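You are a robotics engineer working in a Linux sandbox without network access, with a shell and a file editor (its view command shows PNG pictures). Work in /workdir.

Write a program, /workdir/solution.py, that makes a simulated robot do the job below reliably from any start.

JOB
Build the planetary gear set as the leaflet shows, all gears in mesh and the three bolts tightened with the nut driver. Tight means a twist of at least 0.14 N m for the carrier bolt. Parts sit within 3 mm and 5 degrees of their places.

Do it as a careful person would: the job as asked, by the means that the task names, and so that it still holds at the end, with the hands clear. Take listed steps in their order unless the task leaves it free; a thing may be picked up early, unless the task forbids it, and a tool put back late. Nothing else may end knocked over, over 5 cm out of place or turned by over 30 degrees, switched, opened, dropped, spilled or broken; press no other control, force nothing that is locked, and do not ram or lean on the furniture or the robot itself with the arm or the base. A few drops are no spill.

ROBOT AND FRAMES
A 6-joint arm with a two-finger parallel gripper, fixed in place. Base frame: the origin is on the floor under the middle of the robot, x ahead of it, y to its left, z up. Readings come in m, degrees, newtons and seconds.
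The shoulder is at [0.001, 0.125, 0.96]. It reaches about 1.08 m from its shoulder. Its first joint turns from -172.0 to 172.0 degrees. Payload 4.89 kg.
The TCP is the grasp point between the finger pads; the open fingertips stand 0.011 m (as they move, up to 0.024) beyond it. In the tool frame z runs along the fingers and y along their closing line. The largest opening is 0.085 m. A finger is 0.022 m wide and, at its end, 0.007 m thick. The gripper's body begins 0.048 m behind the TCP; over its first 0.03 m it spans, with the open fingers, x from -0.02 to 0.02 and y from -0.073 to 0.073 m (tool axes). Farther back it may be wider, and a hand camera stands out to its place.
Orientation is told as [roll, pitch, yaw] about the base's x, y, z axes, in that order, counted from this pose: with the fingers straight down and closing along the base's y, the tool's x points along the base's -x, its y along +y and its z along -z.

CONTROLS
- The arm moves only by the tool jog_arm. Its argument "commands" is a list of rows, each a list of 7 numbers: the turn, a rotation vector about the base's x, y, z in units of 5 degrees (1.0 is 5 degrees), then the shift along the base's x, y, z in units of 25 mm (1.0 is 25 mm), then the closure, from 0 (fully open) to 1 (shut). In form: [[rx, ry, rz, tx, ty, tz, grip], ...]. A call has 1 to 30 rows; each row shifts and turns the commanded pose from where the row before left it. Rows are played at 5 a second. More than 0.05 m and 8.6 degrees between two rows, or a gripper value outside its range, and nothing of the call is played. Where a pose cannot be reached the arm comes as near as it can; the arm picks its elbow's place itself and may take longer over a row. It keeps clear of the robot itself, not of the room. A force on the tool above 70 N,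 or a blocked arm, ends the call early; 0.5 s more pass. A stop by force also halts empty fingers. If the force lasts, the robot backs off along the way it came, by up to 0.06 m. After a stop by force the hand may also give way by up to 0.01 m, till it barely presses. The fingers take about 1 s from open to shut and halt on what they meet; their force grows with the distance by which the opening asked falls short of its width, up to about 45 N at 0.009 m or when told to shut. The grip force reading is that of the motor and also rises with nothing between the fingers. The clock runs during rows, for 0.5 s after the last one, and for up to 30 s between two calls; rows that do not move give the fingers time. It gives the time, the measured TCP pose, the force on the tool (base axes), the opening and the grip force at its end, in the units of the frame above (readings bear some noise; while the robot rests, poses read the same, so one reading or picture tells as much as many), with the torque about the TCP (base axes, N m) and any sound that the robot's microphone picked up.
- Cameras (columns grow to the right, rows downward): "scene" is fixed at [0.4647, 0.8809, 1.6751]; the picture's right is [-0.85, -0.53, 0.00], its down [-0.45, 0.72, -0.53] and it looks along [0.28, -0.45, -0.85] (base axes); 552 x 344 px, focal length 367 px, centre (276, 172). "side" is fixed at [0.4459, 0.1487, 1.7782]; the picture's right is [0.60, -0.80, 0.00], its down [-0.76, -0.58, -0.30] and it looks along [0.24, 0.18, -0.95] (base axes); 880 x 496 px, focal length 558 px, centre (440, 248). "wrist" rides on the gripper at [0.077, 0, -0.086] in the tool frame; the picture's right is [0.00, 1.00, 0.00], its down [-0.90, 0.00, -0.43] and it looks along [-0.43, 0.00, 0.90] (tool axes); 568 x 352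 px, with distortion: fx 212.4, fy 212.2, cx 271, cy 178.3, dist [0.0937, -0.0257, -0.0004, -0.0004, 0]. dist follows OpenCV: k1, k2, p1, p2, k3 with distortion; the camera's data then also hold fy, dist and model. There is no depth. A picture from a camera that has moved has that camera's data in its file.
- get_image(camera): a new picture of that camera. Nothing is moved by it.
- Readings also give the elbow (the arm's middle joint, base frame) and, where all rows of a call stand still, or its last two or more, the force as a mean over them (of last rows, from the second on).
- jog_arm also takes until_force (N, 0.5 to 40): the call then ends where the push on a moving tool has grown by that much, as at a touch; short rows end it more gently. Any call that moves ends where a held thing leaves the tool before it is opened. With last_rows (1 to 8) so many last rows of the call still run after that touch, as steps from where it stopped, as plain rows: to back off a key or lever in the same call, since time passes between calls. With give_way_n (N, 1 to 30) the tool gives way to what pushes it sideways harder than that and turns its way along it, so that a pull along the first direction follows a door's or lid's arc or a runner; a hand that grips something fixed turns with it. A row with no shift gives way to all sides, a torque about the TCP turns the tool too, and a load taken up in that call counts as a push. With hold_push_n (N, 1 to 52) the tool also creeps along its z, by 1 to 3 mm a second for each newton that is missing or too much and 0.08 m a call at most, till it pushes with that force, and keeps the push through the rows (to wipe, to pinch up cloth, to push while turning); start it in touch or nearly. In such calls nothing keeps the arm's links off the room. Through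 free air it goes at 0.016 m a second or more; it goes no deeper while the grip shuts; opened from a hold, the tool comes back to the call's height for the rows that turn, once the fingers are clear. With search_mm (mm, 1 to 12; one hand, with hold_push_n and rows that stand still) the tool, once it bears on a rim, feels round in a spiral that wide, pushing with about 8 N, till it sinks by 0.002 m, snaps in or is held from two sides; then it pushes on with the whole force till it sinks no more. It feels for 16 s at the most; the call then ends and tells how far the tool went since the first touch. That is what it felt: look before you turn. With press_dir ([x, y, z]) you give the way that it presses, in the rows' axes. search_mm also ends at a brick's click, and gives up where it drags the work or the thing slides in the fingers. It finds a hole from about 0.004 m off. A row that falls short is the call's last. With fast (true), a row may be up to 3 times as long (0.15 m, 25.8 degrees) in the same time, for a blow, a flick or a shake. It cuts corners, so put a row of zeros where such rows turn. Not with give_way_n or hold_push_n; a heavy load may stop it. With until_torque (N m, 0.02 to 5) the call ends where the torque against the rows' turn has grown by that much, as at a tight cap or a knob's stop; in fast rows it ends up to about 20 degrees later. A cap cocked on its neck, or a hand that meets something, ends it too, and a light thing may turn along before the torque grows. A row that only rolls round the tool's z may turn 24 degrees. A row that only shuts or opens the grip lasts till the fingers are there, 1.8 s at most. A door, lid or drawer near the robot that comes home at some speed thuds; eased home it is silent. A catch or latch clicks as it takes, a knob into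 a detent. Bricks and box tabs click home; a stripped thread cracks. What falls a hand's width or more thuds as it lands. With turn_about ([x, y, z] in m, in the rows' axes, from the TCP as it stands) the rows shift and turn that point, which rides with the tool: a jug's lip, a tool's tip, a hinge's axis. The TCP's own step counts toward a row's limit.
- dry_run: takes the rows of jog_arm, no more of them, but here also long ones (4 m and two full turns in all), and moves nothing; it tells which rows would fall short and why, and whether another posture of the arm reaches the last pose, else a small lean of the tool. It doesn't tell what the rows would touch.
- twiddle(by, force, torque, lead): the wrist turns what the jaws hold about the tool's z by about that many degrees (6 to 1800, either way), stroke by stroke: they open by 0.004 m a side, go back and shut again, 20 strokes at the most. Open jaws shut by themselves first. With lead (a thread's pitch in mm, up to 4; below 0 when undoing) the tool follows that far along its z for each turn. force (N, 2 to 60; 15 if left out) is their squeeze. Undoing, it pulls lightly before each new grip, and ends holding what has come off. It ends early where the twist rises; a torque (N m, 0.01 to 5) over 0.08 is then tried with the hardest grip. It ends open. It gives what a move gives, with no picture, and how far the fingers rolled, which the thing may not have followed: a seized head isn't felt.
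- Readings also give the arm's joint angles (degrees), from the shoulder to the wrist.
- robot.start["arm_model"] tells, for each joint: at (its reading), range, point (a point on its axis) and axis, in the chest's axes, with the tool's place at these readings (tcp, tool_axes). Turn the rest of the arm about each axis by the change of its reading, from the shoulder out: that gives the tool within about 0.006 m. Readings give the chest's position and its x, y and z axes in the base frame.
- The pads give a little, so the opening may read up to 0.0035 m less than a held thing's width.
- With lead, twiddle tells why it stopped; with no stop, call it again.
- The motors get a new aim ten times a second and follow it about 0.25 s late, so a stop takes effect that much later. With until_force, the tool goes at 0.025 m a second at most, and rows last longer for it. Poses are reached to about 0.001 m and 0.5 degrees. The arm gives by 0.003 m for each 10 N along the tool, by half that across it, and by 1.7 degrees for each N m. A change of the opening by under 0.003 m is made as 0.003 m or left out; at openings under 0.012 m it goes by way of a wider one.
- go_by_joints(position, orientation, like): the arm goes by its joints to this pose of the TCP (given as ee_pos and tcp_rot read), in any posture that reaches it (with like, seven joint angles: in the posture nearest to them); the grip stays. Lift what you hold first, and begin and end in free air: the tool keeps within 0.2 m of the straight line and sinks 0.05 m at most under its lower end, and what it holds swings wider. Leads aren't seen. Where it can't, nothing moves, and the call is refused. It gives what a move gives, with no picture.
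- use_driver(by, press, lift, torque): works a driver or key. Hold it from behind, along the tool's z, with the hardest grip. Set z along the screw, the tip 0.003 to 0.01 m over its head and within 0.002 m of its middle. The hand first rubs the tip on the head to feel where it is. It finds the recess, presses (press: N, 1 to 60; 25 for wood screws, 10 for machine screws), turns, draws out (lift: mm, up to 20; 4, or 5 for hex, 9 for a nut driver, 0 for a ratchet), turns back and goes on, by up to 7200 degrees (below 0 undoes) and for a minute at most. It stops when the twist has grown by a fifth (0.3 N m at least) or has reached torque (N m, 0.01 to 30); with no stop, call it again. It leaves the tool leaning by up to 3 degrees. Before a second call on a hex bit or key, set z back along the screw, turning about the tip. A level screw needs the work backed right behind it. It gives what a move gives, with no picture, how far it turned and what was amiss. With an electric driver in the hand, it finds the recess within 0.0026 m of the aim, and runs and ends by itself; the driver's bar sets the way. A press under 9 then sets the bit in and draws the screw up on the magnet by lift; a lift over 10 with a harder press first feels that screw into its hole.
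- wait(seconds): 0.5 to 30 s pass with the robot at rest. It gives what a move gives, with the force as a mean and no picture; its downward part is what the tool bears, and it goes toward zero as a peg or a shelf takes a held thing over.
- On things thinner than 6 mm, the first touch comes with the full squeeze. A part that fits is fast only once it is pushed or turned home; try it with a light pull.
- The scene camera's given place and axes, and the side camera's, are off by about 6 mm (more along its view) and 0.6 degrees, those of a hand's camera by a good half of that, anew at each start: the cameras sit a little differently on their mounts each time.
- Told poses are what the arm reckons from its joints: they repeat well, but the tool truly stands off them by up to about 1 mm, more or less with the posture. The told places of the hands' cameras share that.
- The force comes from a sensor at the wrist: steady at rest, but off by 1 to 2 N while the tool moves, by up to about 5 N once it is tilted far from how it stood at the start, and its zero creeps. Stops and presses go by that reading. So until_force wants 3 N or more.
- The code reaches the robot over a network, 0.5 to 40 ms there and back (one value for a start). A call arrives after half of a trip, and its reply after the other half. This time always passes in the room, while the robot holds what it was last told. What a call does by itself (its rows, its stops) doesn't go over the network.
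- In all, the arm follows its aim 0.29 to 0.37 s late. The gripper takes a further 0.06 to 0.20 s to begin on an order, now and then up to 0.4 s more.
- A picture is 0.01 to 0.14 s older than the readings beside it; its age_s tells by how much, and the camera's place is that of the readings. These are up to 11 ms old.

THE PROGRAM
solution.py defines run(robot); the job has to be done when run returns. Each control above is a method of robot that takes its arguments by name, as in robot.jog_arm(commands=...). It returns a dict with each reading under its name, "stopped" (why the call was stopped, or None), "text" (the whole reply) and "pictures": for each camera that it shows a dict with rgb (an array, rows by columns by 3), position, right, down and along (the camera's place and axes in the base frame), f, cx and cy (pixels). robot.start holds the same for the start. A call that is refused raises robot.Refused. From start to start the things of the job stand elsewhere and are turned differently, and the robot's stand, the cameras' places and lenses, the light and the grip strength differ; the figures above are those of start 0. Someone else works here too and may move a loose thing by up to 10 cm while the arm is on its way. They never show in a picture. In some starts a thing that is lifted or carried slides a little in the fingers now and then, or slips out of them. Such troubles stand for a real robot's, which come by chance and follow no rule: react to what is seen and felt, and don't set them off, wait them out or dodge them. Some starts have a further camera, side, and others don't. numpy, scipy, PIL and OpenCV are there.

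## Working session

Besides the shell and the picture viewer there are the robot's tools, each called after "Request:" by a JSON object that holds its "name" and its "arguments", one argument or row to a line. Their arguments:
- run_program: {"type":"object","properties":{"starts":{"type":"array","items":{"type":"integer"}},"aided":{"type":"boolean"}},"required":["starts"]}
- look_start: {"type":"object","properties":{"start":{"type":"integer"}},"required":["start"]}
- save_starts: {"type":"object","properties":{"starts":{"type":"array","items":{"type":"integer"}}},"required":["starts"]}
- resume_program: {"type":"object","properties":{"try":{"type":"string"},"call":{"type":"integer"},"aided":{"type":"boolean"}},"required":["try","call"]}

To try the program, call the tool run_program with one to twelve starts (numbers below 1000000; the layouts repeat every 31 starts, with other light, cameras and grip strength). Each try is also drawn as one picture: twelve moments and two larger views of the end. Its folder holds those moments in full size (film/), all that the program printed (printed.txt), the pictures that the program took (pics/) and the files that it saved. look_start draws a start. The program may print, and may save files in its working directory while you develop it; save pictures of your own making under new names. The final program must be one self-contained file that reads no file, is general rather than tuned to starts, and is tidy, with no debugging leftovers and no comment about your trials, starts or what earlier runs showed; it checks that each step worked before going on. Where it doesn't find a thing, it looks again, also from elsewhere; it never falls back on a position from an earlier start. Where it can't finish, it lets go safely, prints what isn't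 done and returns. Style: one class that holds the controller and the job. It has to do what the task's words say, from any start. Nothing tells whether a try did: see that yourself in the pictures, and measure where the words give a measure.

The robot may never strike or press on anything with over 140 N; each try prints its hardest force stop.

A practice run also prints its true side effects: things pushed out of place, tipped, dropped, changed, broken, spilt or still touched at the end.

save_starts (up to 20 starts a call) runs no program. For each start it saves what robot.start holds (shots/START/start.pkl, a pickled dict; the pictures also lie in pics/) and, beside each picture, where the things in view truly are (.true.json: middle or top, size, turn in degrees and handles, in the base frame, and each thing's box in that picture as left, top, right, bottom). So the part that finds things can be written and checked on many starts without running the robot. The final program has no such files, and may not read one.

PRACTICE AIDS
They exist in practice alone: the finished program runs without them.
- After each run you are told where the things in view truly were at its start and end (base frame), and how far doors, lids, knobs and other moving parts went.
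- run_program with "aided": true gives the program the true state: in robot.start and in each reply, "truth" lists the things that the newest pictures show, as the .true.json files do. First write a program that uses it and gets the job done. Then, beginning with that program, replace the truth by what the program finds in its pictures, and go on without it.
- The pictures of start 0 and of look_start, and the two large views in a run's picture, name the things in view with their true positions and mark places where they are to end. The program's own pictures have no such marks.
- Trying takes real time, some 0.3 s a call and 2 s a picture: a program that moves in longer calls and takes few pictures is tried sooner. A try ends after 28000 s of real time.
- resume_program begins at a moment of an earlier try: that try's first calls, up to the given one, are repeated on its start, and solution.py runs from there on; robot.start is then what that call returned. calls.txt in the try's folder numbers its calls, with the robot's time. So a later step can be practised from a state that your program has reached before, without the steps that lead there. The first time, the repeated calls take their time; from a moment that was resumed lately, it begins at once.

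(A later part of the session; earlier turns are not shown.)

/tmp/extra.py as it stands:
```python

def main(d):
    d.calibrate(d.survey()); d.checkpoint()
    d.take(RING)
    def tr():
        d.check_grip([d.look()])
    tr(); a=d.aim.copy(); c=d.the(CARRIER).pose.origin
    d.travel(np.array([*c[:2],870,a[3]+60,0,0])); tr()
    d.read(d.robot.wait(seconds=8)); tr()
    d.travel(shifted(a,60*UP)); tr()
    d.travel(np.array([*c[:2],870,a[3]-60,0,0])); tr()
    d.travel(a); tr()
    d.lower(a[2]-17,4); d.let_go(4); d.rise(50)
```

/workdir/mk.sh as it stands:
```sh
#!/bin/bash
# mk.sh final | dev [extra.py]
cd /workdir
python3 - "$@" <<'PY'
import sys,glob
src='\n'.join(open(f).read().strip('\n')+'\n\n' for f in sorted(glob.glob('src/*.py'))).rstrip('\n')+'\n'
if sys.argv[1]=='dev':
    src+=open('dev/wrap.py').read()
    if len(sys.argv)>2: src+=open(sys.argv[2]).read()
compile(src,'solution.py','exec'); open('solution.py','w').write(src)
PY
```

```bash
cd /workdir; cat dev/wrap.py dev/ov.sh dev/res.sh dev/pre.py; ls runs | tail -10
```

```text
# ================= development wrapper (not part of the final file)
import pickle, time, traceback, os
np.set_printoptions(precision=2,suppress=True,linewidth=200)
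LOG=open('log.txt','w')
def log(*a): print(*a,file=LOG,flush=True)
MAXT=14
TN={'blue nut driver':'nut driver','tool block':"driver's stand",'planet carrier':'carrier','bronze thrust washer':'bronze washer','carrier bolt':'bolt'}
def ov(view,shape,pose,n=240,label='',half=None,dots=True):
    e=outline(shape,pose,view); uv=e.pixels
    if len(uv)==0: uv=project(view,pose.origin[None])
    c=(uv.min(0)+uv.max(0))/2; half=half or max((uv.max(0)-uv.min(0)).max()*0.75,22)
    k=n/2/half; M=np.array([[1/k,0,c[0]-half],[0,1/k,c[1]-half]])
    a=cv2.warpAffine(view.image[:,:,::-1].copy(),M,(n,n),flags=cv2.INTER_CUBIC|cv2.WARP_INVERSE_MAP)
    a=(255*(np.clip(a,0,255)/255.)**0.7).astype(np.uint8)
    if dots:
        for q,ok in list(zip((uv-c+half)*k,sample(view.clear,uv)))[::2]:
            if ok>.5: cv2.circle(a,tuple(np.round(q).astype(int)),1,(255,0,255),-1)
    cv2.putText(a,label,(3,12),0,.4,(0,255,255),1)
    return a
def strip(r): return {**r,'pictures':{c:{a:b for a,b in p.items() if a!='rgb'} for c,p in r.get('pictures',{}).items()}}
KNOWN={'time','chest axes','chest position','grasp_force','contact_force',"joints allow a turn about the tool's z of",'tcp_rot','pictures','moment','elbow','mean force','opening','truth','text','joint angles','ee_pos','fingers rolled','strokes','stops so far'}
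class Proxy:
    def __init__(s,robot): s._r=robot; s.start=robot.start; s.Refused=robot.Refused; s.n=0; s.truth=robot.start.get('truth'); s.pics=[]; s.calls=[('start',{},strip(robot.start))]
    def __getattr__(s,name):
        f=getattr(s._r,name)
        def g(**k):
            r=f(**k); s.n+=1; s.calls.append((name,k,strip(r)))
            if name=='get_image':
                s.truth=r.get('truth'); return r
            odd={a:b for a,b in r.items() if a not in KNOWN and not a.startswith('stopped')}
            if odd: log('ODD #%d'%s.n,odd)
            s.state={a:r[a] for a in ('ee_pos','tcp_rot','opening') if a in r}
            o={a:b for a,b in k.items() if a!='commands'}
            extra=r['text'].split('chest axes')[-1].split('\n',1)[-1][:400].replace('\n',' | ') if name not in('jog_arm','wait') else ''
            log('   #%d %s %s %s t=%.0f'%(s.n,name[:3],len(k.get('commands',[])),o or '',r['time']),np.array(r['ee_pos'])*1000,np.array(r['tcp_rot'][::-1]),'F',r['contact_force'],'M',r['moment'],'op %.1f'%(r['opening']*1000),r['grasp_force'],(r['stopped'] or '').replace('the force on the tool changed by as much as was asked','FORCE').split('; the commanded')[0][:160],r.get('sound') or '','REACH' if 'out of reach' in r['text'] else '',extra)
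            return r
        return g
class Dev(GearSetBuilder):
    def __init__(s,robot):
        s.done=0; s.ims=[]; s.troubles=0; s.t0=time.time(); super().__init__(Proxy(robot)); s.robot.state=robot.start
    def true(s,kind,pose):
        T=[t for t in s.robot.truth or [] if TN.get(t['name'],t['name'])==kind.name]
        if not T: return ''
        m=to_world(pose,kind.height/2*UP); t=min(T,key=lambda t:np.linalg.norm(np.array(t['centre'])*1000-m))
        per=kind.period or (360/kind.teeth.count if kind.teeth else 0)
        return 'TRUE d=%s tilt %s %s'%(m-np.array(t['centre'])*1000,t['tilt'],'dyaw %.1f'%wrap(spin_of(pose)-t['yaw'],per) if per else '')
    def take_stock(s,views):
        super().take_stock(views)
        log('STOCK #%d'%s.robot.n,len(views),'views;','; '.join('%s %.2f %s L%.0f%s'%(t.kind.name,t.score,middle_of(t).round().astype(int),lean_of(t.pose),' FALLEN'*t.fallen) for t in s.things))
        h=s.relief().layers[0]; cv2.imwrite('relief%d.png'%s.robot.n,cv2.applyColorMap(np.clip(np.sqrt(np.maximum(h-s.bench,0))*18,0,255).astype(np.uint8),cv2.COLORMAP_INFERNO).T.swapaxes(0,2).transpose(1,0,2)[::-1,::-1])
    def calibrate(s,v):
        super().calibrate(v); log('CALIBRATED',s.mount,s.bench)
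    def measure(s,thing,views):
        old=middle_of(thing)
        try: super().measure(thing,views)
        finally:
            for v in views[-(3 if len(views)>2 else 1):]: s.ims.append(ov(v,thing.shape,thing.pose,label='#%d %s %.2f'%(s.robot.n,thing.kind.name[:8],thing.score)))
        log('MEASURE #%d'%s.robot.n,thing.kind.name,'%.2f'%thing.score,middle_of(thing),'moved',middle_of(thing)-old,'lean %.1f spin %.1f'%(lean_of(thing.pose),spin_of(thing.pose)),s.true(thing.kind,thing.pose))
    def pick(s,thing,g):
        log('PICK #%d'%s.robot.n,thing.kind.name,g.purpose,'cost %.1f'%g.cost,g.hand,g.opening); super().pick(thing,g)
    def check_grip(s,views):
        old=s.held.grip
        try: super().check_grip(views)
        finally:
            if s.held:
                new=s.held.grip; k=s.held.kind; w=compose(views[-1].tool,new)
                log('GRIP #%d'%s.robot.n,k.name,new.origin,'change',new.origin-old.origin,Rotation.from_matrix(new.axes@old.axes.T).as_rotvec(degrees=True),'score %.2f'%score_of(suited(views[-1:],k),k.shape,w),s.true(k,w))
                s.ims.append(ov(views[-1],k.shape,w,label='#%d held'%s.robot.n))
    def insert(s,seat,depth):
        n=s.robot.n; k=s.held.kind.name
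        try: super().insert(seat,depth)
        finally: log('INSERT #%d'%s.robot.n,k,'lowerings',sum('until_force' in c[1] for c in s.robot.calls[-(s.robot.n-n):]),'left %.1f'%(s.hand[2]-hand_holding(s.held.grip,seat)[2]) if s.held else '')
    def planet_phase(s,views):
        r=super().planet_phase(views); c=s.the(CARRIER)
        log('PHASE %.1f'%r,np.array([tooth_phase(views,compose(c.pose,frame(pin+GEAR_SEAT*UP)),PLANET.teeth) for pin in PINS]).ravel()); return r
    def look(s):
        s.view=super().look(); return s.view
    def sits(s,kind,seat,view):
        r=super().sits(kind,seat,view); c=s.the(CARRIER); w=compose(c.pose,seat)
        shape=[changed(piece, weight=0) for piece in c.shape] + placed(kind.shape, seat); pose=refine(suited([view], kind), shape, c.pose, (2, 2, 0, 0, 0, 0))
        log('SITS #%d'%s.robot.n,kind.name,r,'%.2f gap %.1f'%(score_of(suited([view],kind),shape,pose),level_gap(pose.origin,c.pose.origin)),'clarity %.3f'%tooth_phase([view],w,kind.teeth)[1] if kind.teeth else ''); return r
    def attempt(s,step):
        def wrapped(f):
            def g():
                try: return f()
                except Exception as e:
                    log('TROUBLE #%d'%s.robot.n,repr(e),'in',[x.name for x in traceback.extract_tb(e.__traceback__)][1:])
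                    if not isinstance(e,RuntimeError): log(traceback.format_exc())
                    s.robot.get_image(camera='scene'); s.look(); s.troubles+=1
                    log('TRUTH',[(t['name'][-9:],[round(1000*x) for x in t['centre']],t['tilt']) for t in s.robot.truth or []])
                    if s.troubles>MAXT: raise SystemError('too many troubles')
                    raise
            return g
        s.recover=wrapped(lambda: GearSetBuilder.recover(s))
        r=super().attempt(wrapped(step))
        if not r: s.done+=1; s.checkpoint()
        return r
    def steps(s): return list(super().steps())[s.done:]
    def stroke(s,home):
        r=super().stroke(home); log('STROKE #%d'%s.robot.n,r,'level %.1f'%(s.hand[2]-home[2]),home,'real %.0fs'%(time.time()-s.t0)); return r
    def seen_in_seat(s,kind,seat):
        try: return super().seen_in_seat(kind,seat)
        finally:
            w=compose(s.the(CARRIER).pose,seat)
            s.ims.append(ov(s.view,kind.shape,w,label='#%d seated?'%s.robot.n,half=max(45,kind.radius*2.2)))
            log('CONFIRM #%d'%s.robot.n,kind.name,len(s.fitted),s.true(kind,w),'real %.0fs'%(time.time()-s.t0))
    def checkpoint(s):
        st={k:v for k,v in vars(s).items() if k not in('robot','ims','view','reply','t0','recover','troubles','slip','candidates','free_bench')}
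        st['things']=[(t.kind.name,{a:b for a,b in vars(t).items() if a not in('kind','shape')}) for t in s.things]
        st['fitted']=[(p.kind.name,p.seat,p.carrier_spin) for p in s.fitted]
        st['chart']=(s.chart.low,s.chart.low+np.array(s.chart.size[::-1])*s.chart.cell-0.01,s.chart.cell)
        st['held']=s.held and (s.held.kind.name,{a:b for a,b in vars(s.held).items() if a!='kind'})
        st['heads']=[t.shape is BOLT_HEAD for t in s.things]; log('CK',s.robot.n)
        pickle.dump(st,open('ck%d.pkl'%s.robot.n,'wb'))
    def restore(s,path):
        st=pickle.load(open(path,'rb')); K={k.name:k for k in (BLOCK,CARRIER,RING,PLATE,DRIVER,STAND,SUN,PLANET,THRUST,WASHER,NEEDLE,BOLT)}; vars(s).update(st)
        s.slip=None; s.robot.n=int(path.split('ck')[-1][:-4]); s.read(s.robot.start); s.aim=s.hand.copy(); s.aim[4:]=0; s.chart=chart_of(*st['chart']); s.free_bench=s.chart,(s.surroundings<s.bench+1)&(s.inland>0)
        s.fitted=[Record(kind=K[n],seat=p,carrier_spin=c) for n,p,c in st['fitted']]
        s.things=[Record(kind=K[n],shape=assembly_shape(s.fitted) if n=='carrier' else K[n].shape,**{'fallen':False,**d}) for n,d in st['things']]
        if s.held: s.held=Record(kind=K[s.held[0]],**{'seen':False,**s.held[1]}); s.aim=st['aim']
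        for t in s.things:
            if t.kind is DRIVER and lean_of(t.pose)<45: t.shape=DRIVER_HANDLE
        for t,h in zip(s.things,st.get('heads',[])):
            if h: t.shape=BOLT_HEAD
    def finish_log(s):
        ims=s.ims
        for i in range(0,len(ims),28):
            part=ims[i:i+28]
            while len(part)%7: part.append(part[0]*0)
            cv2.imwrite('sheet%d.png'%(i//28),np.vstack([np.hstack(part[j:j+7]) for j in range(0,len(part),7)]))
        pickle.dump(s.robot.calls,open('calls.pkl','wb')); pickle.dump(s.mount,open('mount.pkl','wb'))
def run(robot):
    d=Dev(robot)
    try: main(d)
    except Exception:
        log(traceback.format_exc()); print(traceback.format_exc()[-300:])
    finally:
        import resource; log('END real %.0fs cpu %.0fs mem %d'%(time.time()-d.t0,time.process_time(),resource.getrusage(0).ru_maxrss/1000)); d.finish_log()
def main(d): d.build()
def drop(d,kind,at,height=64,yaw=None):
    """practice only: takes a part, lets it fall over a place, and has the program fetch it again"""
    log('DROPTEST',kind.name,at)
    if d.attempt(lambda: d.take(kind)): log('DROPTEST no take'); return
    hand=d.aim.copy(); hand[4:]=0; hand[3]=bearing(at-SHOULDER) if yaw is None else yaw
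    hand=shifted(hand,(at-to_world(compose(hand_frame(hand),d.held.grip),kind.middle*UP))*[1,1,0])
    d.travel(shifted(d.landing(unwound(hand)),height*UP)); d.let_go(14); d.robot.wait(seconds=2)
    d.slip=Record(kind=kind,place=np.array([*d.hand[:2],d.bench])+[40,30,0]); first=[1]
    def step():
        if first: first.pop(); raise RuntimeError('test drop')
        d.take(kind)
    d.candidates=lambda k: sorted([t for t in d.things if t.kind is k],key=lambda t:level_gap(middle_of(t),at))[:1]
    r=d.attempt(step); del d.candidates
    log('DROPTEST result',kind.name,r); d.troubles=0
    if d.held: d.attempt(lambda: d.held and d.put_down())
#!/bin/bash
for d in /workdir/runs/$1_*; do echo "== $(basename $d)"; grep 'TROUBLE\|^END\|^ODD' $d/log.txt | grep -v heard | sed "s/RuntimeError//; s/'fit', 'bring_to_seat', //" | cut -c1-${2:-150}; done
#!/bin/bash
# res.sh RUN CALL [extra body file]: dev build which resumes from a checkpoint
cd /workdir; R=runs/$1; { echo; echo "def main(d):"; echo "    d.restore('/workdir/$R/ck$2.pkl')"; if [ -n "$3" ]; then sed 's/^/    /' $3; else echo "    d.build()"; fi; } > /tmp/extra.py; ./mk.sh dev /tmp/extra.py; echo $R
import sys; sys.path.insert(0,'/workdir/dev')
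from replay import *
G=code(); globals().update(G); exec(open('/workdir/dev/va.py').read())
030_start28
030_start4
031_start124
031_start125
031_start129
031_start14
031_start150
031_start153
031_start154
031_start21
```

```bash
cd /workdir; dev/ov.sh 031 140; cat dev/key.sh dev/seg.sh
```

```text
== 031_start124
TROUBLE #165 ('the fingers missed the needle bearing') in ['take', 'pick', 'pick']
TROUBLE #215 ('there is no needle bearing in sight that the fingers can take') in ['take']
TROUBLE #270 ('the bolt is not where it was seen') in ['take', 'approach', 'measure', 'measure']
TROUBLE #327 ('the bolt is not where it was seen') in ['take', 'approach', 'measure', 'measure']
TROUBLE #377 ('there is no needle bearing in sight that the fingers can take') in ['take']
TROUBLE #436 ('the needle bearing is not where it was seen') in ['take', 'approach', 'measure', 'measure']
TROUBLE #486 ('there is no needle bearing in sight that the fingers can take') in ['take']
TROUBLE #541 ('the bolt is not where it was seen') in ['take', 'approach', 'measure', 'measure']
TROUBLE #598 ('the bolt is not where it was seen') in ['take', 'approach', 'measure', 'measure']
TROUBLE #648 ('there is no needle bearing in sight that the fingers can take') in ['take']
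END real 1682s cpu 436s mem 366
== 031_start125
END real 3152s cpu 156s mem 366
== 031_start129
TROUBLE #368 ('the bolt slipped out of the fingers') in ['take', 'put_down', 'set_down', 'travel', 'follow', 'play']
END real 3157s cpu 170s mem 350
== 031_start14
TROUBLE #167 ('the fingers missed the needle bearing') in ['take', 'pick', 'pick']
TROUBLE #277 ('there is no sun gear in sight that the fingers can take') in ['take']
TROUBLE #486 ("the carrier plate doesn't go into its seat") in ['insert', 'insert']
TROUBLE #787 ('the nut driver has shifted in the fingers') in ['tighten']
END real 4413s cpu 259s mem 364
== 031_start150
TROUBLE #204 ('the planet gear slipped out of the fingers') in ['take', 'pick', 'pick', 'rise', 'move', 'follow', 'play']
END real 3298s cpu 187s mem 355
== 031_start153
TROUBLE #134 ('the fingers missed the needle bearing') in ['take', 'pick', 'pick']
END real 3250s cpu 186s mem 362
== 031_start154
TROUBLE #488 ("the bolt doesn't go into its seat") in ['take', 'put_down', 'stand_in_rack', 'insert', 'insert']
TROUBLE #630 ("the bolt doesn't go into its seat") in ['take', 'put_down', 'stand_in_rack', 'insert', 'insert']
END real 3315s cpu 206s mem 366
== 031_start21
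TROUBLE #216 ('the fingers missed the planet gear') in ['take', 'pick', 'pick']
END real 3118s cpu 182s mem 380
grep -v '^   #' /workdir/runs/$1/log.txt | awk -v a=$2 -v b=$3 'match($0,/#[0-9]+/){n=substr($0,RSTART+1,RLENGTH-1)+0} n>=a&&n<=b' | grep -v '^TRUTH\|^STOCK\|^CK' | sed -e 's/  */ /g' -e 's/real.*//' -e 's/MEASURE/M/' -e 's/RuntimeError//' | cut -c1-${4:-150}
#!/bin/bash
# seg.sh RUNDIRSUFFIX FROM TO : log lines between two call numbers, short
awk -v a=$2 -v b=$3 'match($0,/#[0-9]+/){n=substr($0,RSTART+1,RLENGTH-1)+0} n>=a&&n<=b' /workdir/runs/$1/log.txt | grep -v '^TRUTH\|^STOCK\|^CK' | sed -e 's/  */ /g' -e "s/{'until_force': /{/" -e 's/stopped in row/stop/' -e 's/t=[0-9]* //' -e 's/ jog / /' | cut -c1-${4:-170}
```

```bash
cd /workdir; cat src/a_geometry.py src/b_parts.py
```

```text
"""Builds the planetary gear set of the leaflet with a six-joint arm and its wrist camera.

Lengths are in millimetres and angles in degrees.  A hand pose is the array
[x, y, z, yaw, pitch, roll] of the TCP; a positive pitch lifts the camera over the fingers.
A part's pose is its origin, in the middle of its underside, and its axes.
"""
import contextlib
import functools
import itertools
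from types import SimpleNamespace as Record

import cv2
import numpy as np
from scipy import ndimage, optimize
from scipy.spatial.transform import Rotation

ORIGIN = np.zeros(3)
UP = np.array([0.0, 0.0, 1.0])
YAW = np.array([0.0, 0.0, 0.0, 1.0, 0.0, 0.0])
FINGERS_DOWN = np.diag([-1.0, 1.0, -1.0])
NOMINAL_BENCH_HEIGHT = 740.0


# ---------------------------------------------------------------- geometry

def changed(record, **fields):
    return Record(**{**vars(record), **fields})


def wrap(angle, period=360.0):
    return (angle + period / 2) % period - period / 2


def heading(angle):
    """Level unit vectors at these angles about the vertical."""
    angle = np.radians(angle)
    return np.stack([np.cos(angle), np.sin(angle), np.zeros_like(angle)], axis=-1)


def bearing(vector):
    return np.degrees(np.arctan2(vector[..., 1], vector[..., 0]))


def unit(vector):
    return vector / np.maximum(np.linalg.norm(vector, axis=-1, keepdims=True), 1e-9)


def level_gap(first, second):
    return np.linalg.norm(np.asarray(first)[..., :2] - np.asarray(second)[..., :2], axis=-1)


def turned(yaw=0.0, pitch=0.0, roll=0.0):
    return Rotation.from_euler("xyz", [roll, pitch, yaw], degrees=True).as_matrix()


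def frame(origin, axes=None):
    return Record(origin=np.array(origin, float), axes=np.eye(3) if axes is None else axes)


def hand_frame(hand):
    return frame(hand[:3], turned(*hand[3:]) @ FINGERS_DOWN)


def to_world(pose, points):
    return np.asarray(points, float) @ pose.axes.T + pose.origin


def compose(outer, inner):
    return frame(to_world(outer, inner.origin), outer.axes @ inner.axes)


def relative(outer, pose):
    return frame((pose.origin - outer.origin) @ outer.axes, outer.axes.T @ pose.axes)


def nudged(pose, change, pivot=None):
    """A pose shifted by the first three numbers and turned by the last three, about a pivot or its origin."""
    turn, pivot = Rotation.from_rotvec(change[3:], degrees=True).as_matrix(), pose.origin if pivot is None else pivot
    return frame(pivot + turn @ (pose.origin - pivot) + change[:3], turn @ pose.axes)


def spin_of(pose):
    return float(bearing(pose.axes[:, 0]))


def lean_of(pose):
    return float(np.degrees(np.arccos(np.clip(pose.axes[2, 2], -1, 1))))


def corners(xs, ys, zs):
    return np.array(list(itertools.product(xs, ys, zs)), float)


def circle(radius, z=0.0, count=24):
    return radius * heading(np.arange(count) * 360.0 / count) + z * UP

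# ---------------------------------------------------------------- the parts

def solid(radius, bottom, top, weight=1.0, at=ORIGIN, inner=0.0):
    """A cylinder, or with an inner radius a tube; weight is the trust put in its outline."""
    normals = circle(1.0, count=int(np.clip(4 * radius, 16, 80)))
    return Record(middle=at, rim=at + radius * normals, normals=normals, radius=radius, inner=inner,
                  bottom=bottom, top=top, weight=weight, dark=False)


def face(radius, z, weight=1.0, at=ORIGIN):
    """A circular edge on an upper face."""
    return solid(radius, None, z, weight, at)


def bore(radius, z, weight=1.0, at=ORIGIN):
    """The mouth of a hole, which is darker than its surroundings."""
    return changed(face(radius, z, weight, at), dark=True)


def slab(length, width, top, weight=1.0, at=ORIGIN):
    """A box, of which only the upper edges are looked for."""
    normals = np.repeat(heading(np.arange(4) * 90.0), 16, axis=0)
    along = np.tile(np.linspace(-1, 1, 16), 4)[:, None] * np.cross(UP, normals)
    return Record(middle=at, rim=at + (normals + along) * [length / 2, width / 2, 0], normals=normals,
                  radius=None, inner=0.0, bottom=0.0, top=top, weight=weight, dark=False)


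def placed(shape, pose, weight=1.0):
    """The pieces of an upright shape, moved to a pose within another part."""
    lift, level = pose.origin[2], frame(pose.origin * [1, 1, 0], pose.axes)
    return [changed(piece, middle=to_world(level, piece.middle), rim=to_world(level, piece.rim),
                    normals=piece.normals @ pose.axes.T, top=piece.top + lift, weight=piece.weight * weight,
                    bottom=None if piece.bottom is None else piece.bottom + lift) for piece in shape]


def weighted(shape, weights):
    return [changed(piece, weight=weight) for piece, weight in zip(shape, weights)]


def bodies(shape, pose):
    """The solid pieces of a shape as convex sets of points; a wide tube comes in sectors."""
    sets = []
    for piece in (piece for piece in shape if piece.bottom is not None):
        rims = [piece.rim]
        if piece.inner > 30:
            walls = np.stack([piece.rim, piece.middle + piece.inner * piece.normals], axis=1)
            rims = [np.roll(walls, -first, axis=0)[:5:2].reshape(-1, 3) for first in range(0, len(walls), 4)]
        sets += [to_world(pose, np.vstack([rim + piece.bottom * UP, rim + piece.top * UP])) for rim in rims]
    return sets


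def kind_of(name, count, radius, height, shape, **more):
    """A kind of thing.

    period: the turn after which it looks the same, if it is not round.
    colour, band: the colour map in which the survey finds it, between these radii.
    middle: the height of the middle of its bulk.
    grip: the width that the fingers take, the height of the contact and that of the fingertips.
    leans, side_grip: how its axis leans when it lies on its side, and from which height the fingers take it then.
    drop: how far over its seat it is let go, where the fingers have no room to follow.
    """
    traits = dict(period=None, colour="steel", band=(0, radius), middle=height / 2, grip=None, teeth=None,
                  leans=(), side_grip=None, drop=0.0)
    return Record(name=name, count=count, radius=radius, height=height, shape=shape, **{**traits, **more})


PINS = 41.25 * heading(np.array([0.0, 120.0, 240.0]))
POSTS = 42.0 * heading(np.array([60.0, 180.0, 300.0]))
CARRIER_FLOOR, GEAR_SEAT, POST_TOP, PIN_TOP = 10.0, 12.0, 31.0, 35.0
BLOCK_TOP, PEG_TOP, RACK_TOP = 9.0, 18.0, 29.0
PEGS = corners((-72, -24, 24, 72), (27,), (0,))
RACK_HOLES = corners((18, 48, 78), (-29,), (0,))
SHANK_LENGTH, THREAD_LENGTH, THREAD_PITCH, TIGHT_TIP = 16.0, 6.0, 1.0, 20.0
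SOCKET_SEAT, SOCKET_DEPTH = 32.0, 8.0
RING_WALL = 62.2

CARRIER = kind_of("carrier", 1, 71, PIN_TOP, [
    solid(71, 0, CARRIER_FLOOR, 0), face(70.6, CARRIER_FLOOR, 0.5), solid(5, 0, 24, 0), face(4.75, 24.6),
    *(piece for at in PINS for piece in (solid(5.8, 0, PIN_TOP - 1, 0, at), face(5.85, PIN_TOP - 1, 1, at))),
    *(piece for at in POSTS for piece in (solid(7, 0, POST_TOP, 0, at), face(7, POST_TOP, 0.5, at),
                                          bore(3.1, POST_TOP, 1, at)))], period=120)
WASHER = kind_of("bronze washer", 4, 15, 2, [solid(15, 0, 2, inner=6.8), face(6.8, 2, 0.3)],
                 colour="bronze", grip=(30, 1, -2.5), drop=6.0)
NEEDLE = kind_of("needle bearing", 3, 9, 18, [solid(9, 0, 18, inner=6.2), bore(6.2, 18)],
                 colour="brass", grip=(18, 11, 4), leans=(90,), side_grip=10.5)
PLANET = kind_of("planet gear", 3, 21, 18, [solid(21, 0, 18, 0, inner=9.4), bore(9.4, 18), face(15.6, 18, 0.3)],
                 grip=(41.5, 11, 4), teeth=Record(count=15, radii=(17.8,), z=18))
SUN = kind_of("sun gear", 1, 24.5, 56, [solid(24.5, 0, 18, 0), solid(10, 18, 56), solid(11, 38, 52, 0)],
              middle=16, grip=(22.4, 46, 36), teeth=Record(count=18, radii=(21.5,), z=18), leans=(90, 110), side_grip=36)
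SUN_FROM_SIDE = weighted(SUN.shape, (0.5, 1, 0))
RING = kind_of("ring gear", 1, 68, 33, [solid(68, 0, 33, inner=65), solid(65, 0, 18, 0, inner=57.5), face(65, 33)],
               colour="dark", band=(58, 69), grip=(11.5, 9, 0.6), teeth=Record(count=48, radii=(59.5, 61), z=18), drop=11.0)
PLATE = kind_of("carrier plate", 1, 53, 20, [
    solid(53, 0, 5), solid(17, 5, 20, 0.5, inner=11.3), bore(11.3, 20),
    *(face(6.2, 5, 1, at) for at in PINS), *(bore(3.3, 5, 1, at) for at in POSTS)], period=120, grip=(34, 13, 7))
THRUST = kind_of("thrust bearing", 1, 21, 10, [solid(21, 0, 10, inner=11.2), face(11.2, 10)], grip=(42, 6, 2))
BOLT = kind_of("bolt", 3, 6.5, 25, [solid(2.5, 0, SHANK_LENGTH), solid(6.5, SHANK_LENGTH, 17), solid(5.4, 17, 25)],
               colour="brass", band=(0, 9), grip=(10, 22, 18.5), leans=(76, 88, 102), side_grip=19.5)
BOLT_HEAD = BOLT.shape[1:]
DRIVER = kind_of("nut driver", 1, 15, 109, [
    solid(6, 5, 30), solid(3.7, 30, 52), solid(10.5, 55.3, 59, 0.5), solid(15, 63, 102), solid(12.7, 102, 110, 0), face(12.7, 110)],
    colour="blue", middle=85, grip=(30, 88, 68), leans=(90,), side_grip=72)
DRIVER_HANDLE = weighted(DRIVER.shape, (0, 0, 0, 1, 0, 1))
DRIVER_ENDS = weighted(DRIVER.shape, (0, 0, 2, 0, 0, 1))
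STAND = kind_of("driver's stand", 1, 34, 27, [slab(55, 55, 27), bore(8.5, 27, 2)], period=90)
BLOCK = kind_of("wooden block", 1, 56, RACK_TOP, [
    slab(210, 110, BLOCK_TOP), slab(94, 30, RACK_TOP, 0.3, RACK_HOLES[1]),
    *(solid(10, 0, PEG_TOP, 0, at) for at in PEGS), *(bore(3.6, RACK_TOP, 2, at) for at in RACK_HOLES)],
    period=360, colour="wood")


def assembly_shape(fitted, weight=0.5):
    """The carrier with the parts that are fitted to it."""
    return CARRIER.shape + [piece for part in fitted for piece in placed(part.kind.shape, part.seat, weight)]


def thing_of(kind, shape, pose, score=1.0, checked=True, fallen=False):
    """A thing on the bench; it is checked once seen from near by, and fallen if it lies on other things."""
    return Record(kind=kind, shape=shape, pose=pose, score=score, checked=checked, fallen=fallen)


def middle_of(thing):
    return to_world(thing.pose, thing.kind.middle * UP)


def resting_poses(kind, spot):
    """The ways in which a thing can rest on a spot of a level surface."""
    spins = np.arange(0, kind.period, 6) if kind.period else (0,)
    poses = [frame(spot, turned(spin)) for spin in spins]
    if kind is BOLT:
        poses = [frame(spot + kind.height * UP, turned(pitch=180))]
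    for lean in kind.leans:
        tipped = frame(-kind.middle * turned(0, lean)[:, 2], turned(0, lean))
        lift = -np.vstack(bodies(kind.shape, tipped))[:, 2].min()
        poses += [compose(frame(spot + lift * UP, turned(direction)), tipped)
                  for direction in np.arange(0, 180 if kind is NEEDLE else 360, 15)]
    return poses


def fallen_poses(kind, spot):
    """The ways in which a thing can lie on others, with the place where the fingers take it over a spot of the bench."""
    leans, contact = np.degrees(np.arcsin(np.array([6, 12, 18]) / max(kind.radius, 28))), kind.grip[1]
    tilts = [turned(), *(turned(direction, lean) for lean in leans for direction in range(0, 360, 30))]
    tilts += [turned(direction, lean) for lean in (72, 90, 108) for direction in range(0, 360, 15) if kind.leans]
    return [frame(spot + (max(contact * axes[2, 2], 10) + lift) * UP - contact * axes[:, 2], axes)
            for axes in tilts for lift in range(0, 45, 6)]
```

```bash
cd /workdir; dev/key.sh 031_start14 262 345 170; grep '^STOCK' runs/031_start14/log.txt | cut -c1-900 | sed -n '3,4p'; echo; dev/key.sh 031_start14 370 560 170
```

```text
M #263 planet gear 0.79 [516.99 312.08 748.54] moved [-0.04 0.13 0.18] lean 0.0 spin 3.2 TRUE d=[-0.01 0.08 -0.46] tilt 0 dyaw 0.2
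PICK #263 planet gear fit cost 0.1 [516.99 312.08 765.52 39.18 0. 0. ] 53.5
GRIP #272 planet gear [ 0.38 0.49 25.56] change [-0.09 0.49 0. ] [0. 0. 0.] score 0.78 TRUE d=[-0.03 0.07 -0.46] tilt 0 dyaw -0.5
M #272 carrier 0.67 [673.86 383.83 757.04] moved [0.16 0.1 0. ] lean 0.0 spin -1.6 TRUE d=[-0.14 -0.17 0.04] tilt 0 dyaw 0.4
INSERT #274 planet gear lowerings 1 left -0.1
SITS #277 planet gear True 0.77 gap 0.7 clarity 0.245
CONFIRM #277 planet gear 9 TRUE d=[-0.78 0.17 -0.46] tilt 0 dyaw -1.2 
TROUBLE #277 ('there is no sun gear in sight that the fingers can take') in ['fit', 'bring_to_seat', 'take']
M #316 sun gear 0.82 [524.07 799.71 755.54] moved [-0.44 -0.1 -0.47] lean 0.0 spin 5.8 TRUE d=[-0.93 -0.29 -0.46] tilt 0 dyaw 0.8
PICK #316 sun gear move cost 208.6 [523.32 798.04 798.57 65.81 -8. 0. ] 34.4
M #330 sun gear 0.66 [700.35 519.76 755.54] moved [ 0.34 -0.27 -0.04] lean 0.0 spin 9.0 TRUE d=[ 0.35 -0.24 -0.46] tilt 0 dyaw -0.0
PICK #330 sun gear fit cost 0.1 [700.35 519.76 799.27 44.98 0. 0. ] 34.4
GRIP #339 sun gear [-0.15 -0.01 60.16] change [ 0.21 -0.09 0. ] [0. 0. 0.] score 0.70 TRUE d=[ 0.22 -0.35 -0.46] tilt 0 dyaw -0.5
M #339 carrier 0.72 [673.77 383.87 757.04] moved [-0.23 0.03 0.36] lean 0.0 spin -1.7 TRUE d=[-0.23 -0.13 0.04] tilt 0 dyaw 0.3
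PHASE 0.2 [ 0.72 0.24 -0.23 0.25 0.16 0.25]
INSERT #341 sun gear lowerings 1 left -0.1
SITS #344 sun gear True 0.83 gap 0.8 clarity 0.189
CONFIRM #344 sun gear 10 TRUE d=[-0.34 0.06 -0.46] tilt 0 dyaw 1.0 
STOCK #201 15 views; wooden block 0.81 [591 630 754] L0; ring gear 0.73 [699 175 756] L0; carrier plate 0.72 [730 725 750] L0; carrier 0.70 [674 384 757] L0; nut driver 0.75 [645  30 824] L0; driver's stand 0.39 [644  30 752] L0; thrust bearing 0.90 [550 232 744] L0; planet gear 0.81 [549 -13 748] L0; planet gear 0.80 [517 312 748] L0; planet gear 0.79 [558 100 748] L0; sun gear 0.34 [929 688 763] L92; needle bearing 0.77 [692 515 750] L0; bolt 0.53 [553 421 747] L79; bolt 0.45 [692 628 747] L86; bolt 0.40 [510 572 746] L69; bolt 0.32 [541 599 757] L103; bolt 0.28 [644 687 748] L90; needle bearing 0.22 [545 545 753] L98
STOCK #311 15 views; wooden block 0.81 [591 630 754] L0; carrier 0.74 [674 384 757] L0; ring gear 0.73 [698 175 755] L0; carrier plate 0.69 [730 725 749] L0; nut driver 0.76 [645  30 825] L0; driver's stand 0.31 [646  30 749] L0; thrust bearing 0.90 [550 232 745] L0; sun gear 0.36 [525 800 756] L0; bolt 0.54 [553 421 748] L83; bolt 0.47 [510 572 746] L68; bolt 0.43 [693 628 746] L84; bolt 0.28 [644 687 747] L90; bolt 0.23 [542 600 757] L101

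SITS #370 ring gear True 0.63 gap 0.5 clarity 0.167
CONFIRM #370 ring gear 11 TRUE d=[-0.28 -0.8 0.04] tilt 0 dyaw 3.6 
M #375 carrier plate 0.86 [729.3 725.33 749.54] moved [-0.56 0.05 0.07] lean 0.0 spin 43.0 TRUE d=[ 0.3 0.33 -0.46] tilt 0 dyaw -0.0
PICK #375 carrier plate move cost 216.6 [725.42 721.71 771.05 42.98 -16. 0. ] 46
M #389 carrier plate 0.86 [779.61 219.5 749.54] moved [-0.39 -0.52 -0.13] lean 0.0 spin 47.2 TRUE d=[-0.39 0.5 -0.46] tilt 0 dyaw 0.2
PICK #389 carrier plate fit cost 0.1 [779.61 219.5 769.4 11.24 0. 0. ] 46
GRIP #398 carrier plate [ 0.15 0.56 30.46] change [0.02 0.54 0. ] [ 0. 0. -0.23] score 0.23 TRUE d=[-0.53 -0.56 6.44] tilt 0 dyaw 3.4
M #398 carrier 0.63 [673.46 384.21 757.04] moved [-0.26 0. 0. ] lean 0.0 spin -1.1 TRUE d=[-0.54 0.21 0.04] tilt 0 dyaw 0.9
INSERT #486 carrier plate lowerings 39 left 39.6
TROUBLE #486 ("the carrier plate doesn't go into its seat") in ['fit', 'bring_to_seat', 'insert', 'insert']
SITS #527 carrier plate False 0.17 gap 0.5 
SITS #529 carrier plate False 0.11 gap 0.5 
SITS #531 carrier plate False 0.35 gap 1.1 
CONFIRM #531 carrier plate 12 TRUE d=[-26.49 184.6 30.49] tilt 0 dyaw 8.4 
M #536 carrier plate 0.86 [700.17 199.8 749.54] moved [0.09 0.24 0.22] lean 0.0 spin 109.8 TRUE d=[ 0.17 -0.2 -0.46] tilt 0 dyaw -0.2
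PICK #536 carrier plate fit cost 0.1 [700.17 199.8 769.4 13.85 0. 0. ] 46
GRIP #545 carrier plate [-0.1 0.51 29.56] change [-0.25 0.53 0. ] [ 0. 0. -0.13] score 0.81 TRUE d=[ 0.36 0.09 -0.56] tilt 0 dyaw 0.5
M #545 carrier 0.57 [673.49 384.59 757.04] moved [-0.02 -0.02 0.05] lean 0.0 spin -2.0 TRUE d=[0.49 0.59 0.04] tilt 0 dyaw 0.0
INSERT #547 carrier plate lowerings 1 left -0.2
SITS #550 carrier plate True 0.73 gap 0.6 
CONFIRM #550 carrier plate 12 TRUE d=[ 0.62 0.94 -0.46] tilt 0 dyaw -0.2 
M #555 bolt 0.68 [552.89 421.53 745.23] moved [ 0.14 0.74 -1.65] lean 78.8 spin -119.8 TRUE d=[ 42.89 -151.47 -0.77] tilt 76 
PICK #555 bolt raise cost 110.3 [ 539.52 401.64 763.84 -123.91 53. 0. ] 22
```

```bash
cd /workdir; dev/key.sh 031_start154 380 760 170
```

```text
INSERT #386 bolt lowerings 5 left -1.5
M #393 bolt 0.56 [610.91 561.26 764.58] moved [-0.39 0.59 0. ] lean 0.0 spin 40.7 TRUE d=[-236.09 158.26 17.58] tilt 90 
PICK #393 bolt fit cost 0.1 [610.91 561.26 794.61 40.68 0. 0. ] 22
GRIP #402 bolt [ 0.49 0.08 42.32] change [0. 0. 0.] [0. 0. 0.] score 0.38 TRUE d=[-140.1 -19.68 65.88] tilt 90 
M #402 carrier 0.71 [707.7 340.84 756.58] moved [-0.34 -0.23 0. ] lean 0.0 spin 32.5 TRUE d=[-0.3 -0.16 -0.42] tilt 0 dyaw 0.5
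INSERT #404 bolt lowerings 1 left 0.1
SITS #407 bolt True 0.61 gap 0.5 
CONFIRM #407 bolt 13 TRUE d=[-141.2 -20.18 30.58] tilt 90 
M #412 bolt 0.64 [847.77 403.22 745.54] moved [-0.62 1.38 0.6 ] lean 89.3 spin -140.3 TRUE d=[ 0.77 0.22 -1.46] tilt 90 
PICK #412 bolt move cost 200.4 [837.23 391.18 764.12 48.81 0. 0. ] 22
M #426 bolt 0.62 [703.55 166.94 745.57] moved [ 3.55 -3.06 0.01] lean 89.8 spin -79.9 TRUE d=[ 0.55 -0.06 -1.43] tilt 102 
PICK #426 bolt raise cost 110.0 [ 685.9 151.11 763.34 -138.11 53. 0. ] 22
GRIP #432 bolt [ 9.45 0.45 37.77] change [ 1.81 0.53 -1.88] [-0.89 7.29 0.03] score 0.61 TRUE d=[-0.03 0.18 -0.59] tilt 100 
GRIP #437 bolt [ 9.45 0.45 37.77] change [0. 0. 0.] [0. 0. 0.] score 0.68 TRUE d=[ 0.4 -0.54 -1.5 ] tilt 3 
M #437 wooden block 0.76 [639.46 579. 753.58] moved [-0.62 -0.02 0. ] lean 0.0 spin -89.6 
INSERT #488 bolt lowerings 15 left 11.2
TROUBLE #488 ("the bolt doesn't go into its seat") in ['fit', 'bring_to_seat', 'take', 'put_down', 'stand_in_rack', 'insert', 'insert']
M #532 bolt 0.68 [580.36 409.82 745.38] moved [-0.09 -0.57 -0.07] lean 86.9 spin 174.5 TRUE d=[ 0.36 -1.18 -0.62] tilt 90 
PICK #532 bolt raise cost 102.4 [556.64 419.4 761.64 158.01 60. 0. ] 22
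GRIP #538 bolt [ 4.08 -0.42 41.07] change [ 0.46 -0.4 -0.13] [ 0.9 1.28 -0.03] score 0.71 TRUE d=[ 0.67 -0.88 -0.54] tilt 90 
GRIP #542 bolt [ 4.08 -0.42 41.07] change [0. 0. 0.] [0. 0. 0.] score 0.58 TRUE d=[ 0.71 0.19 -0.92] tilt 2 
M #542 wooden block 0.83 [638.53 577.94 753.58] moved [-0.23 -0.01 0.28] lean 0.0 spin -89.6 
INSERT #545 bolt lowerings 1 left -1.1
M #552 bolt 0.64 [610.1 559.79 764.58] moved [0.44 0.05 0. ] lean 0.0 spin 50.4 TRUE d=[ 1.1 -1.21 -1.42] tilt 0 
PICK #552 bolt fit cost 0.1 [610.1 559.79 794.61 50.4 0. 0. ] 22
GRIP #561 bolt [ 0.17 0.04 43.22] change [0. 0. 0.] [0. 0. 0.] score 0.47 TRUE d=[-0.29 -0.6 -1.12] tilt 0 
M #561 carrier 0.72 [708.27 341.18 756.58] moved [0.1 0.16 0.27] lean 0.0 spin 32.0 TRUE d=[ 0.27 0.18 -0.42] tilt 0 dyaw 0.0
INSERT #565 bolt lowerings 1 left -0.2
SITS #568 bolt True 0.34 gap 1.0 
CONFIRM #568 bolt 14 TRUE d=[ 0.55 0.84 -0.42] tilt 0 
M #573 bolt 0.71 [752.14 617.83 744.85] moved [-0.07 -0.29 -0.87] lean 79.6 spin -164.2 TRUE d=[ 80.14 299.83 -33.15] tilt 0 
PICK #573 bolt raise cost 116.0 [730.18 613.08 765.35 192.18 53. 0. ] 22
GRIP #579 bolt [ 3.89 0.17 40.02] change [ 0.95 0.21 -0.44] [-0.58 2.99 0.01] score 0.74 TRUE d=[ 80.29 299.83 -17.51] tilt 0 
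GRIP #583 bolt [ 3.89 0.17 40.02] change [0. 0. 0.] [0. 0. 0.] score 0.67 TRUE d=[-61.75 242.2 25.06] tilt 0 
M #583 wooden block 0.84 [638.09 577.68 753.58] moved [-0.44 -0.26 0. ] lean 0.0 spin -89.5 
INSERT #630 bolt lowerings 15 left 11.0
TROUBLE #630 ("the bolt doesn't go into its seat") in ['fit', 'bring_to_seat', 'take', 'put_down', 'stand_in_rack', 'insert', 'insert']
M #672 bolt 0.63 [579.99 413.51 745.75] moved [-0.3 -0.62 -2.19] lean 92.2 spin -12.8 TRUE d=[-92.01 95.51 -32.25] tilt 0 
PICK #672 bolt raise cost 102.5 [555.67 420.88 761.64 163.15 60. 0. ] 22
GRIP #678 bolt [ 7.14 -1.07 40.05] change [ 1.71 -1.09 -1.27] [4.05 5.92 0.07] score 0.65 TRUE d=[-91.85 95.25 -16.73] tilt 0 
GRIP #682 bolt [ 7.14 -1.07 40.05] change [0. 0. 0.] [0. 0. 0.] score 0.56 TRUE d=[-62.76 238.43 24.1 ] tilt 0 
M #682 wooden block 0.82 [637.47 576.11 753.58] moved [-0.22 0.17 0.1 ] lean 0.0 spin -89.3 
INSERT #700 bolt lowerings 6 left -1.2
M #707 bolt 0.58 [608.57 557.1 764.58] moved [-0.13 -0.65 0. ] lean 0.0 spin 40.7 TRUE d=[-63.43 239.1 -13.42] tilt 0 
PICK #707 bolt fit cost 0.1 [608.57 557.1 794.61 40.71 0. 0. ] 22
GRIP #716 bolt [-0.59 -0.04 43.31] change [0. 0. 0.] [0. 0. 0.] score 0.34 TRUE d=[73.26 4.41 35.08] tilt 0 
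M #716 carrier 0.69 [707.93 341.25 756.58] moved [-0.04 0.16 0.31] lean 0.0 spin 32.5 TRUE d=[-0.07 0.25 -0.42] tilt 0 dyaw 0.5
INSERT #718 bolt lowerings 1 left -0.4
SITS #721 bolt True 0.55 gap 1.0 
CONFIRM #721 bolt 15 TRUE d=[72.72 2.99 -0.42] tilt 0 
M #726 nut driver 0.79 [809.88 130.09 824.08] moved [-0.25 0.34 0.48] lean 0.0 spin 0.0 
PICK #726 nut driver fit cost 0.0 [809.88 130.09 830.32 12. 0. 0. ] 42
GRIP #735 nut driver [-0.55 0. 91.15] change [-1. 0.15 0.43] [-0.1 -0.39 -0. ] score 0.32 
M #735 carrier 0.62 [707.82 341.47 756.58] moved [0.32 0.02 0. ] lean 0.0 spin 32.3 TRUE d=[-0.18 0.47 -0.42] tilt 0 dyaw 0.3
STROKE #738 False level 4.2 [706.16 383.44 862.23] 
GRIP #739 nut driver [-1.68 0. 91.64] change [-1.13 0. 0.49] [ 0. -0.79 -0. ] score 0.15 
STROKE #742 False level 9.4 [706.16 383.44 862.72] 
GRIP #743 nut driver [-1.26 0. 91.49] change [ 0.42 0. -0.15] [-0. 0.29 -0. ] score 0.22 
STROKE #746 False level 8.4 [706.16 383.44 862.58] 
GRIP #747 nut driver [-0.04 0. 91.31] change [ 1.22 0. -0.18] [-0. 0.86 0. ] score 0.27 
STROKE #750 False level 8.1 [706.16 383.44 862.4 ] 
GRIP #751 nut driver [-1.3 0. 91.46] change [-1.27 0. 0.15] [ 0. -0.89 -0. ] score 0.24 
STROKE #754 False level 7.3 [706.16 383.44 862.54] 
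GRIP #755 nut driver [-1.33 0. 91.38] change [-0.02 0. -0.08] [-0. -0.03 0. ] score 0.25 
STROKE #758 False level 6.4 [706.16 383.44 862.46] 
GRIP #759 nut driver [-1.53 0. 90.83] change [-0.2 0. -0.55] [-0. -0.14 0. ] score 0.19 
```

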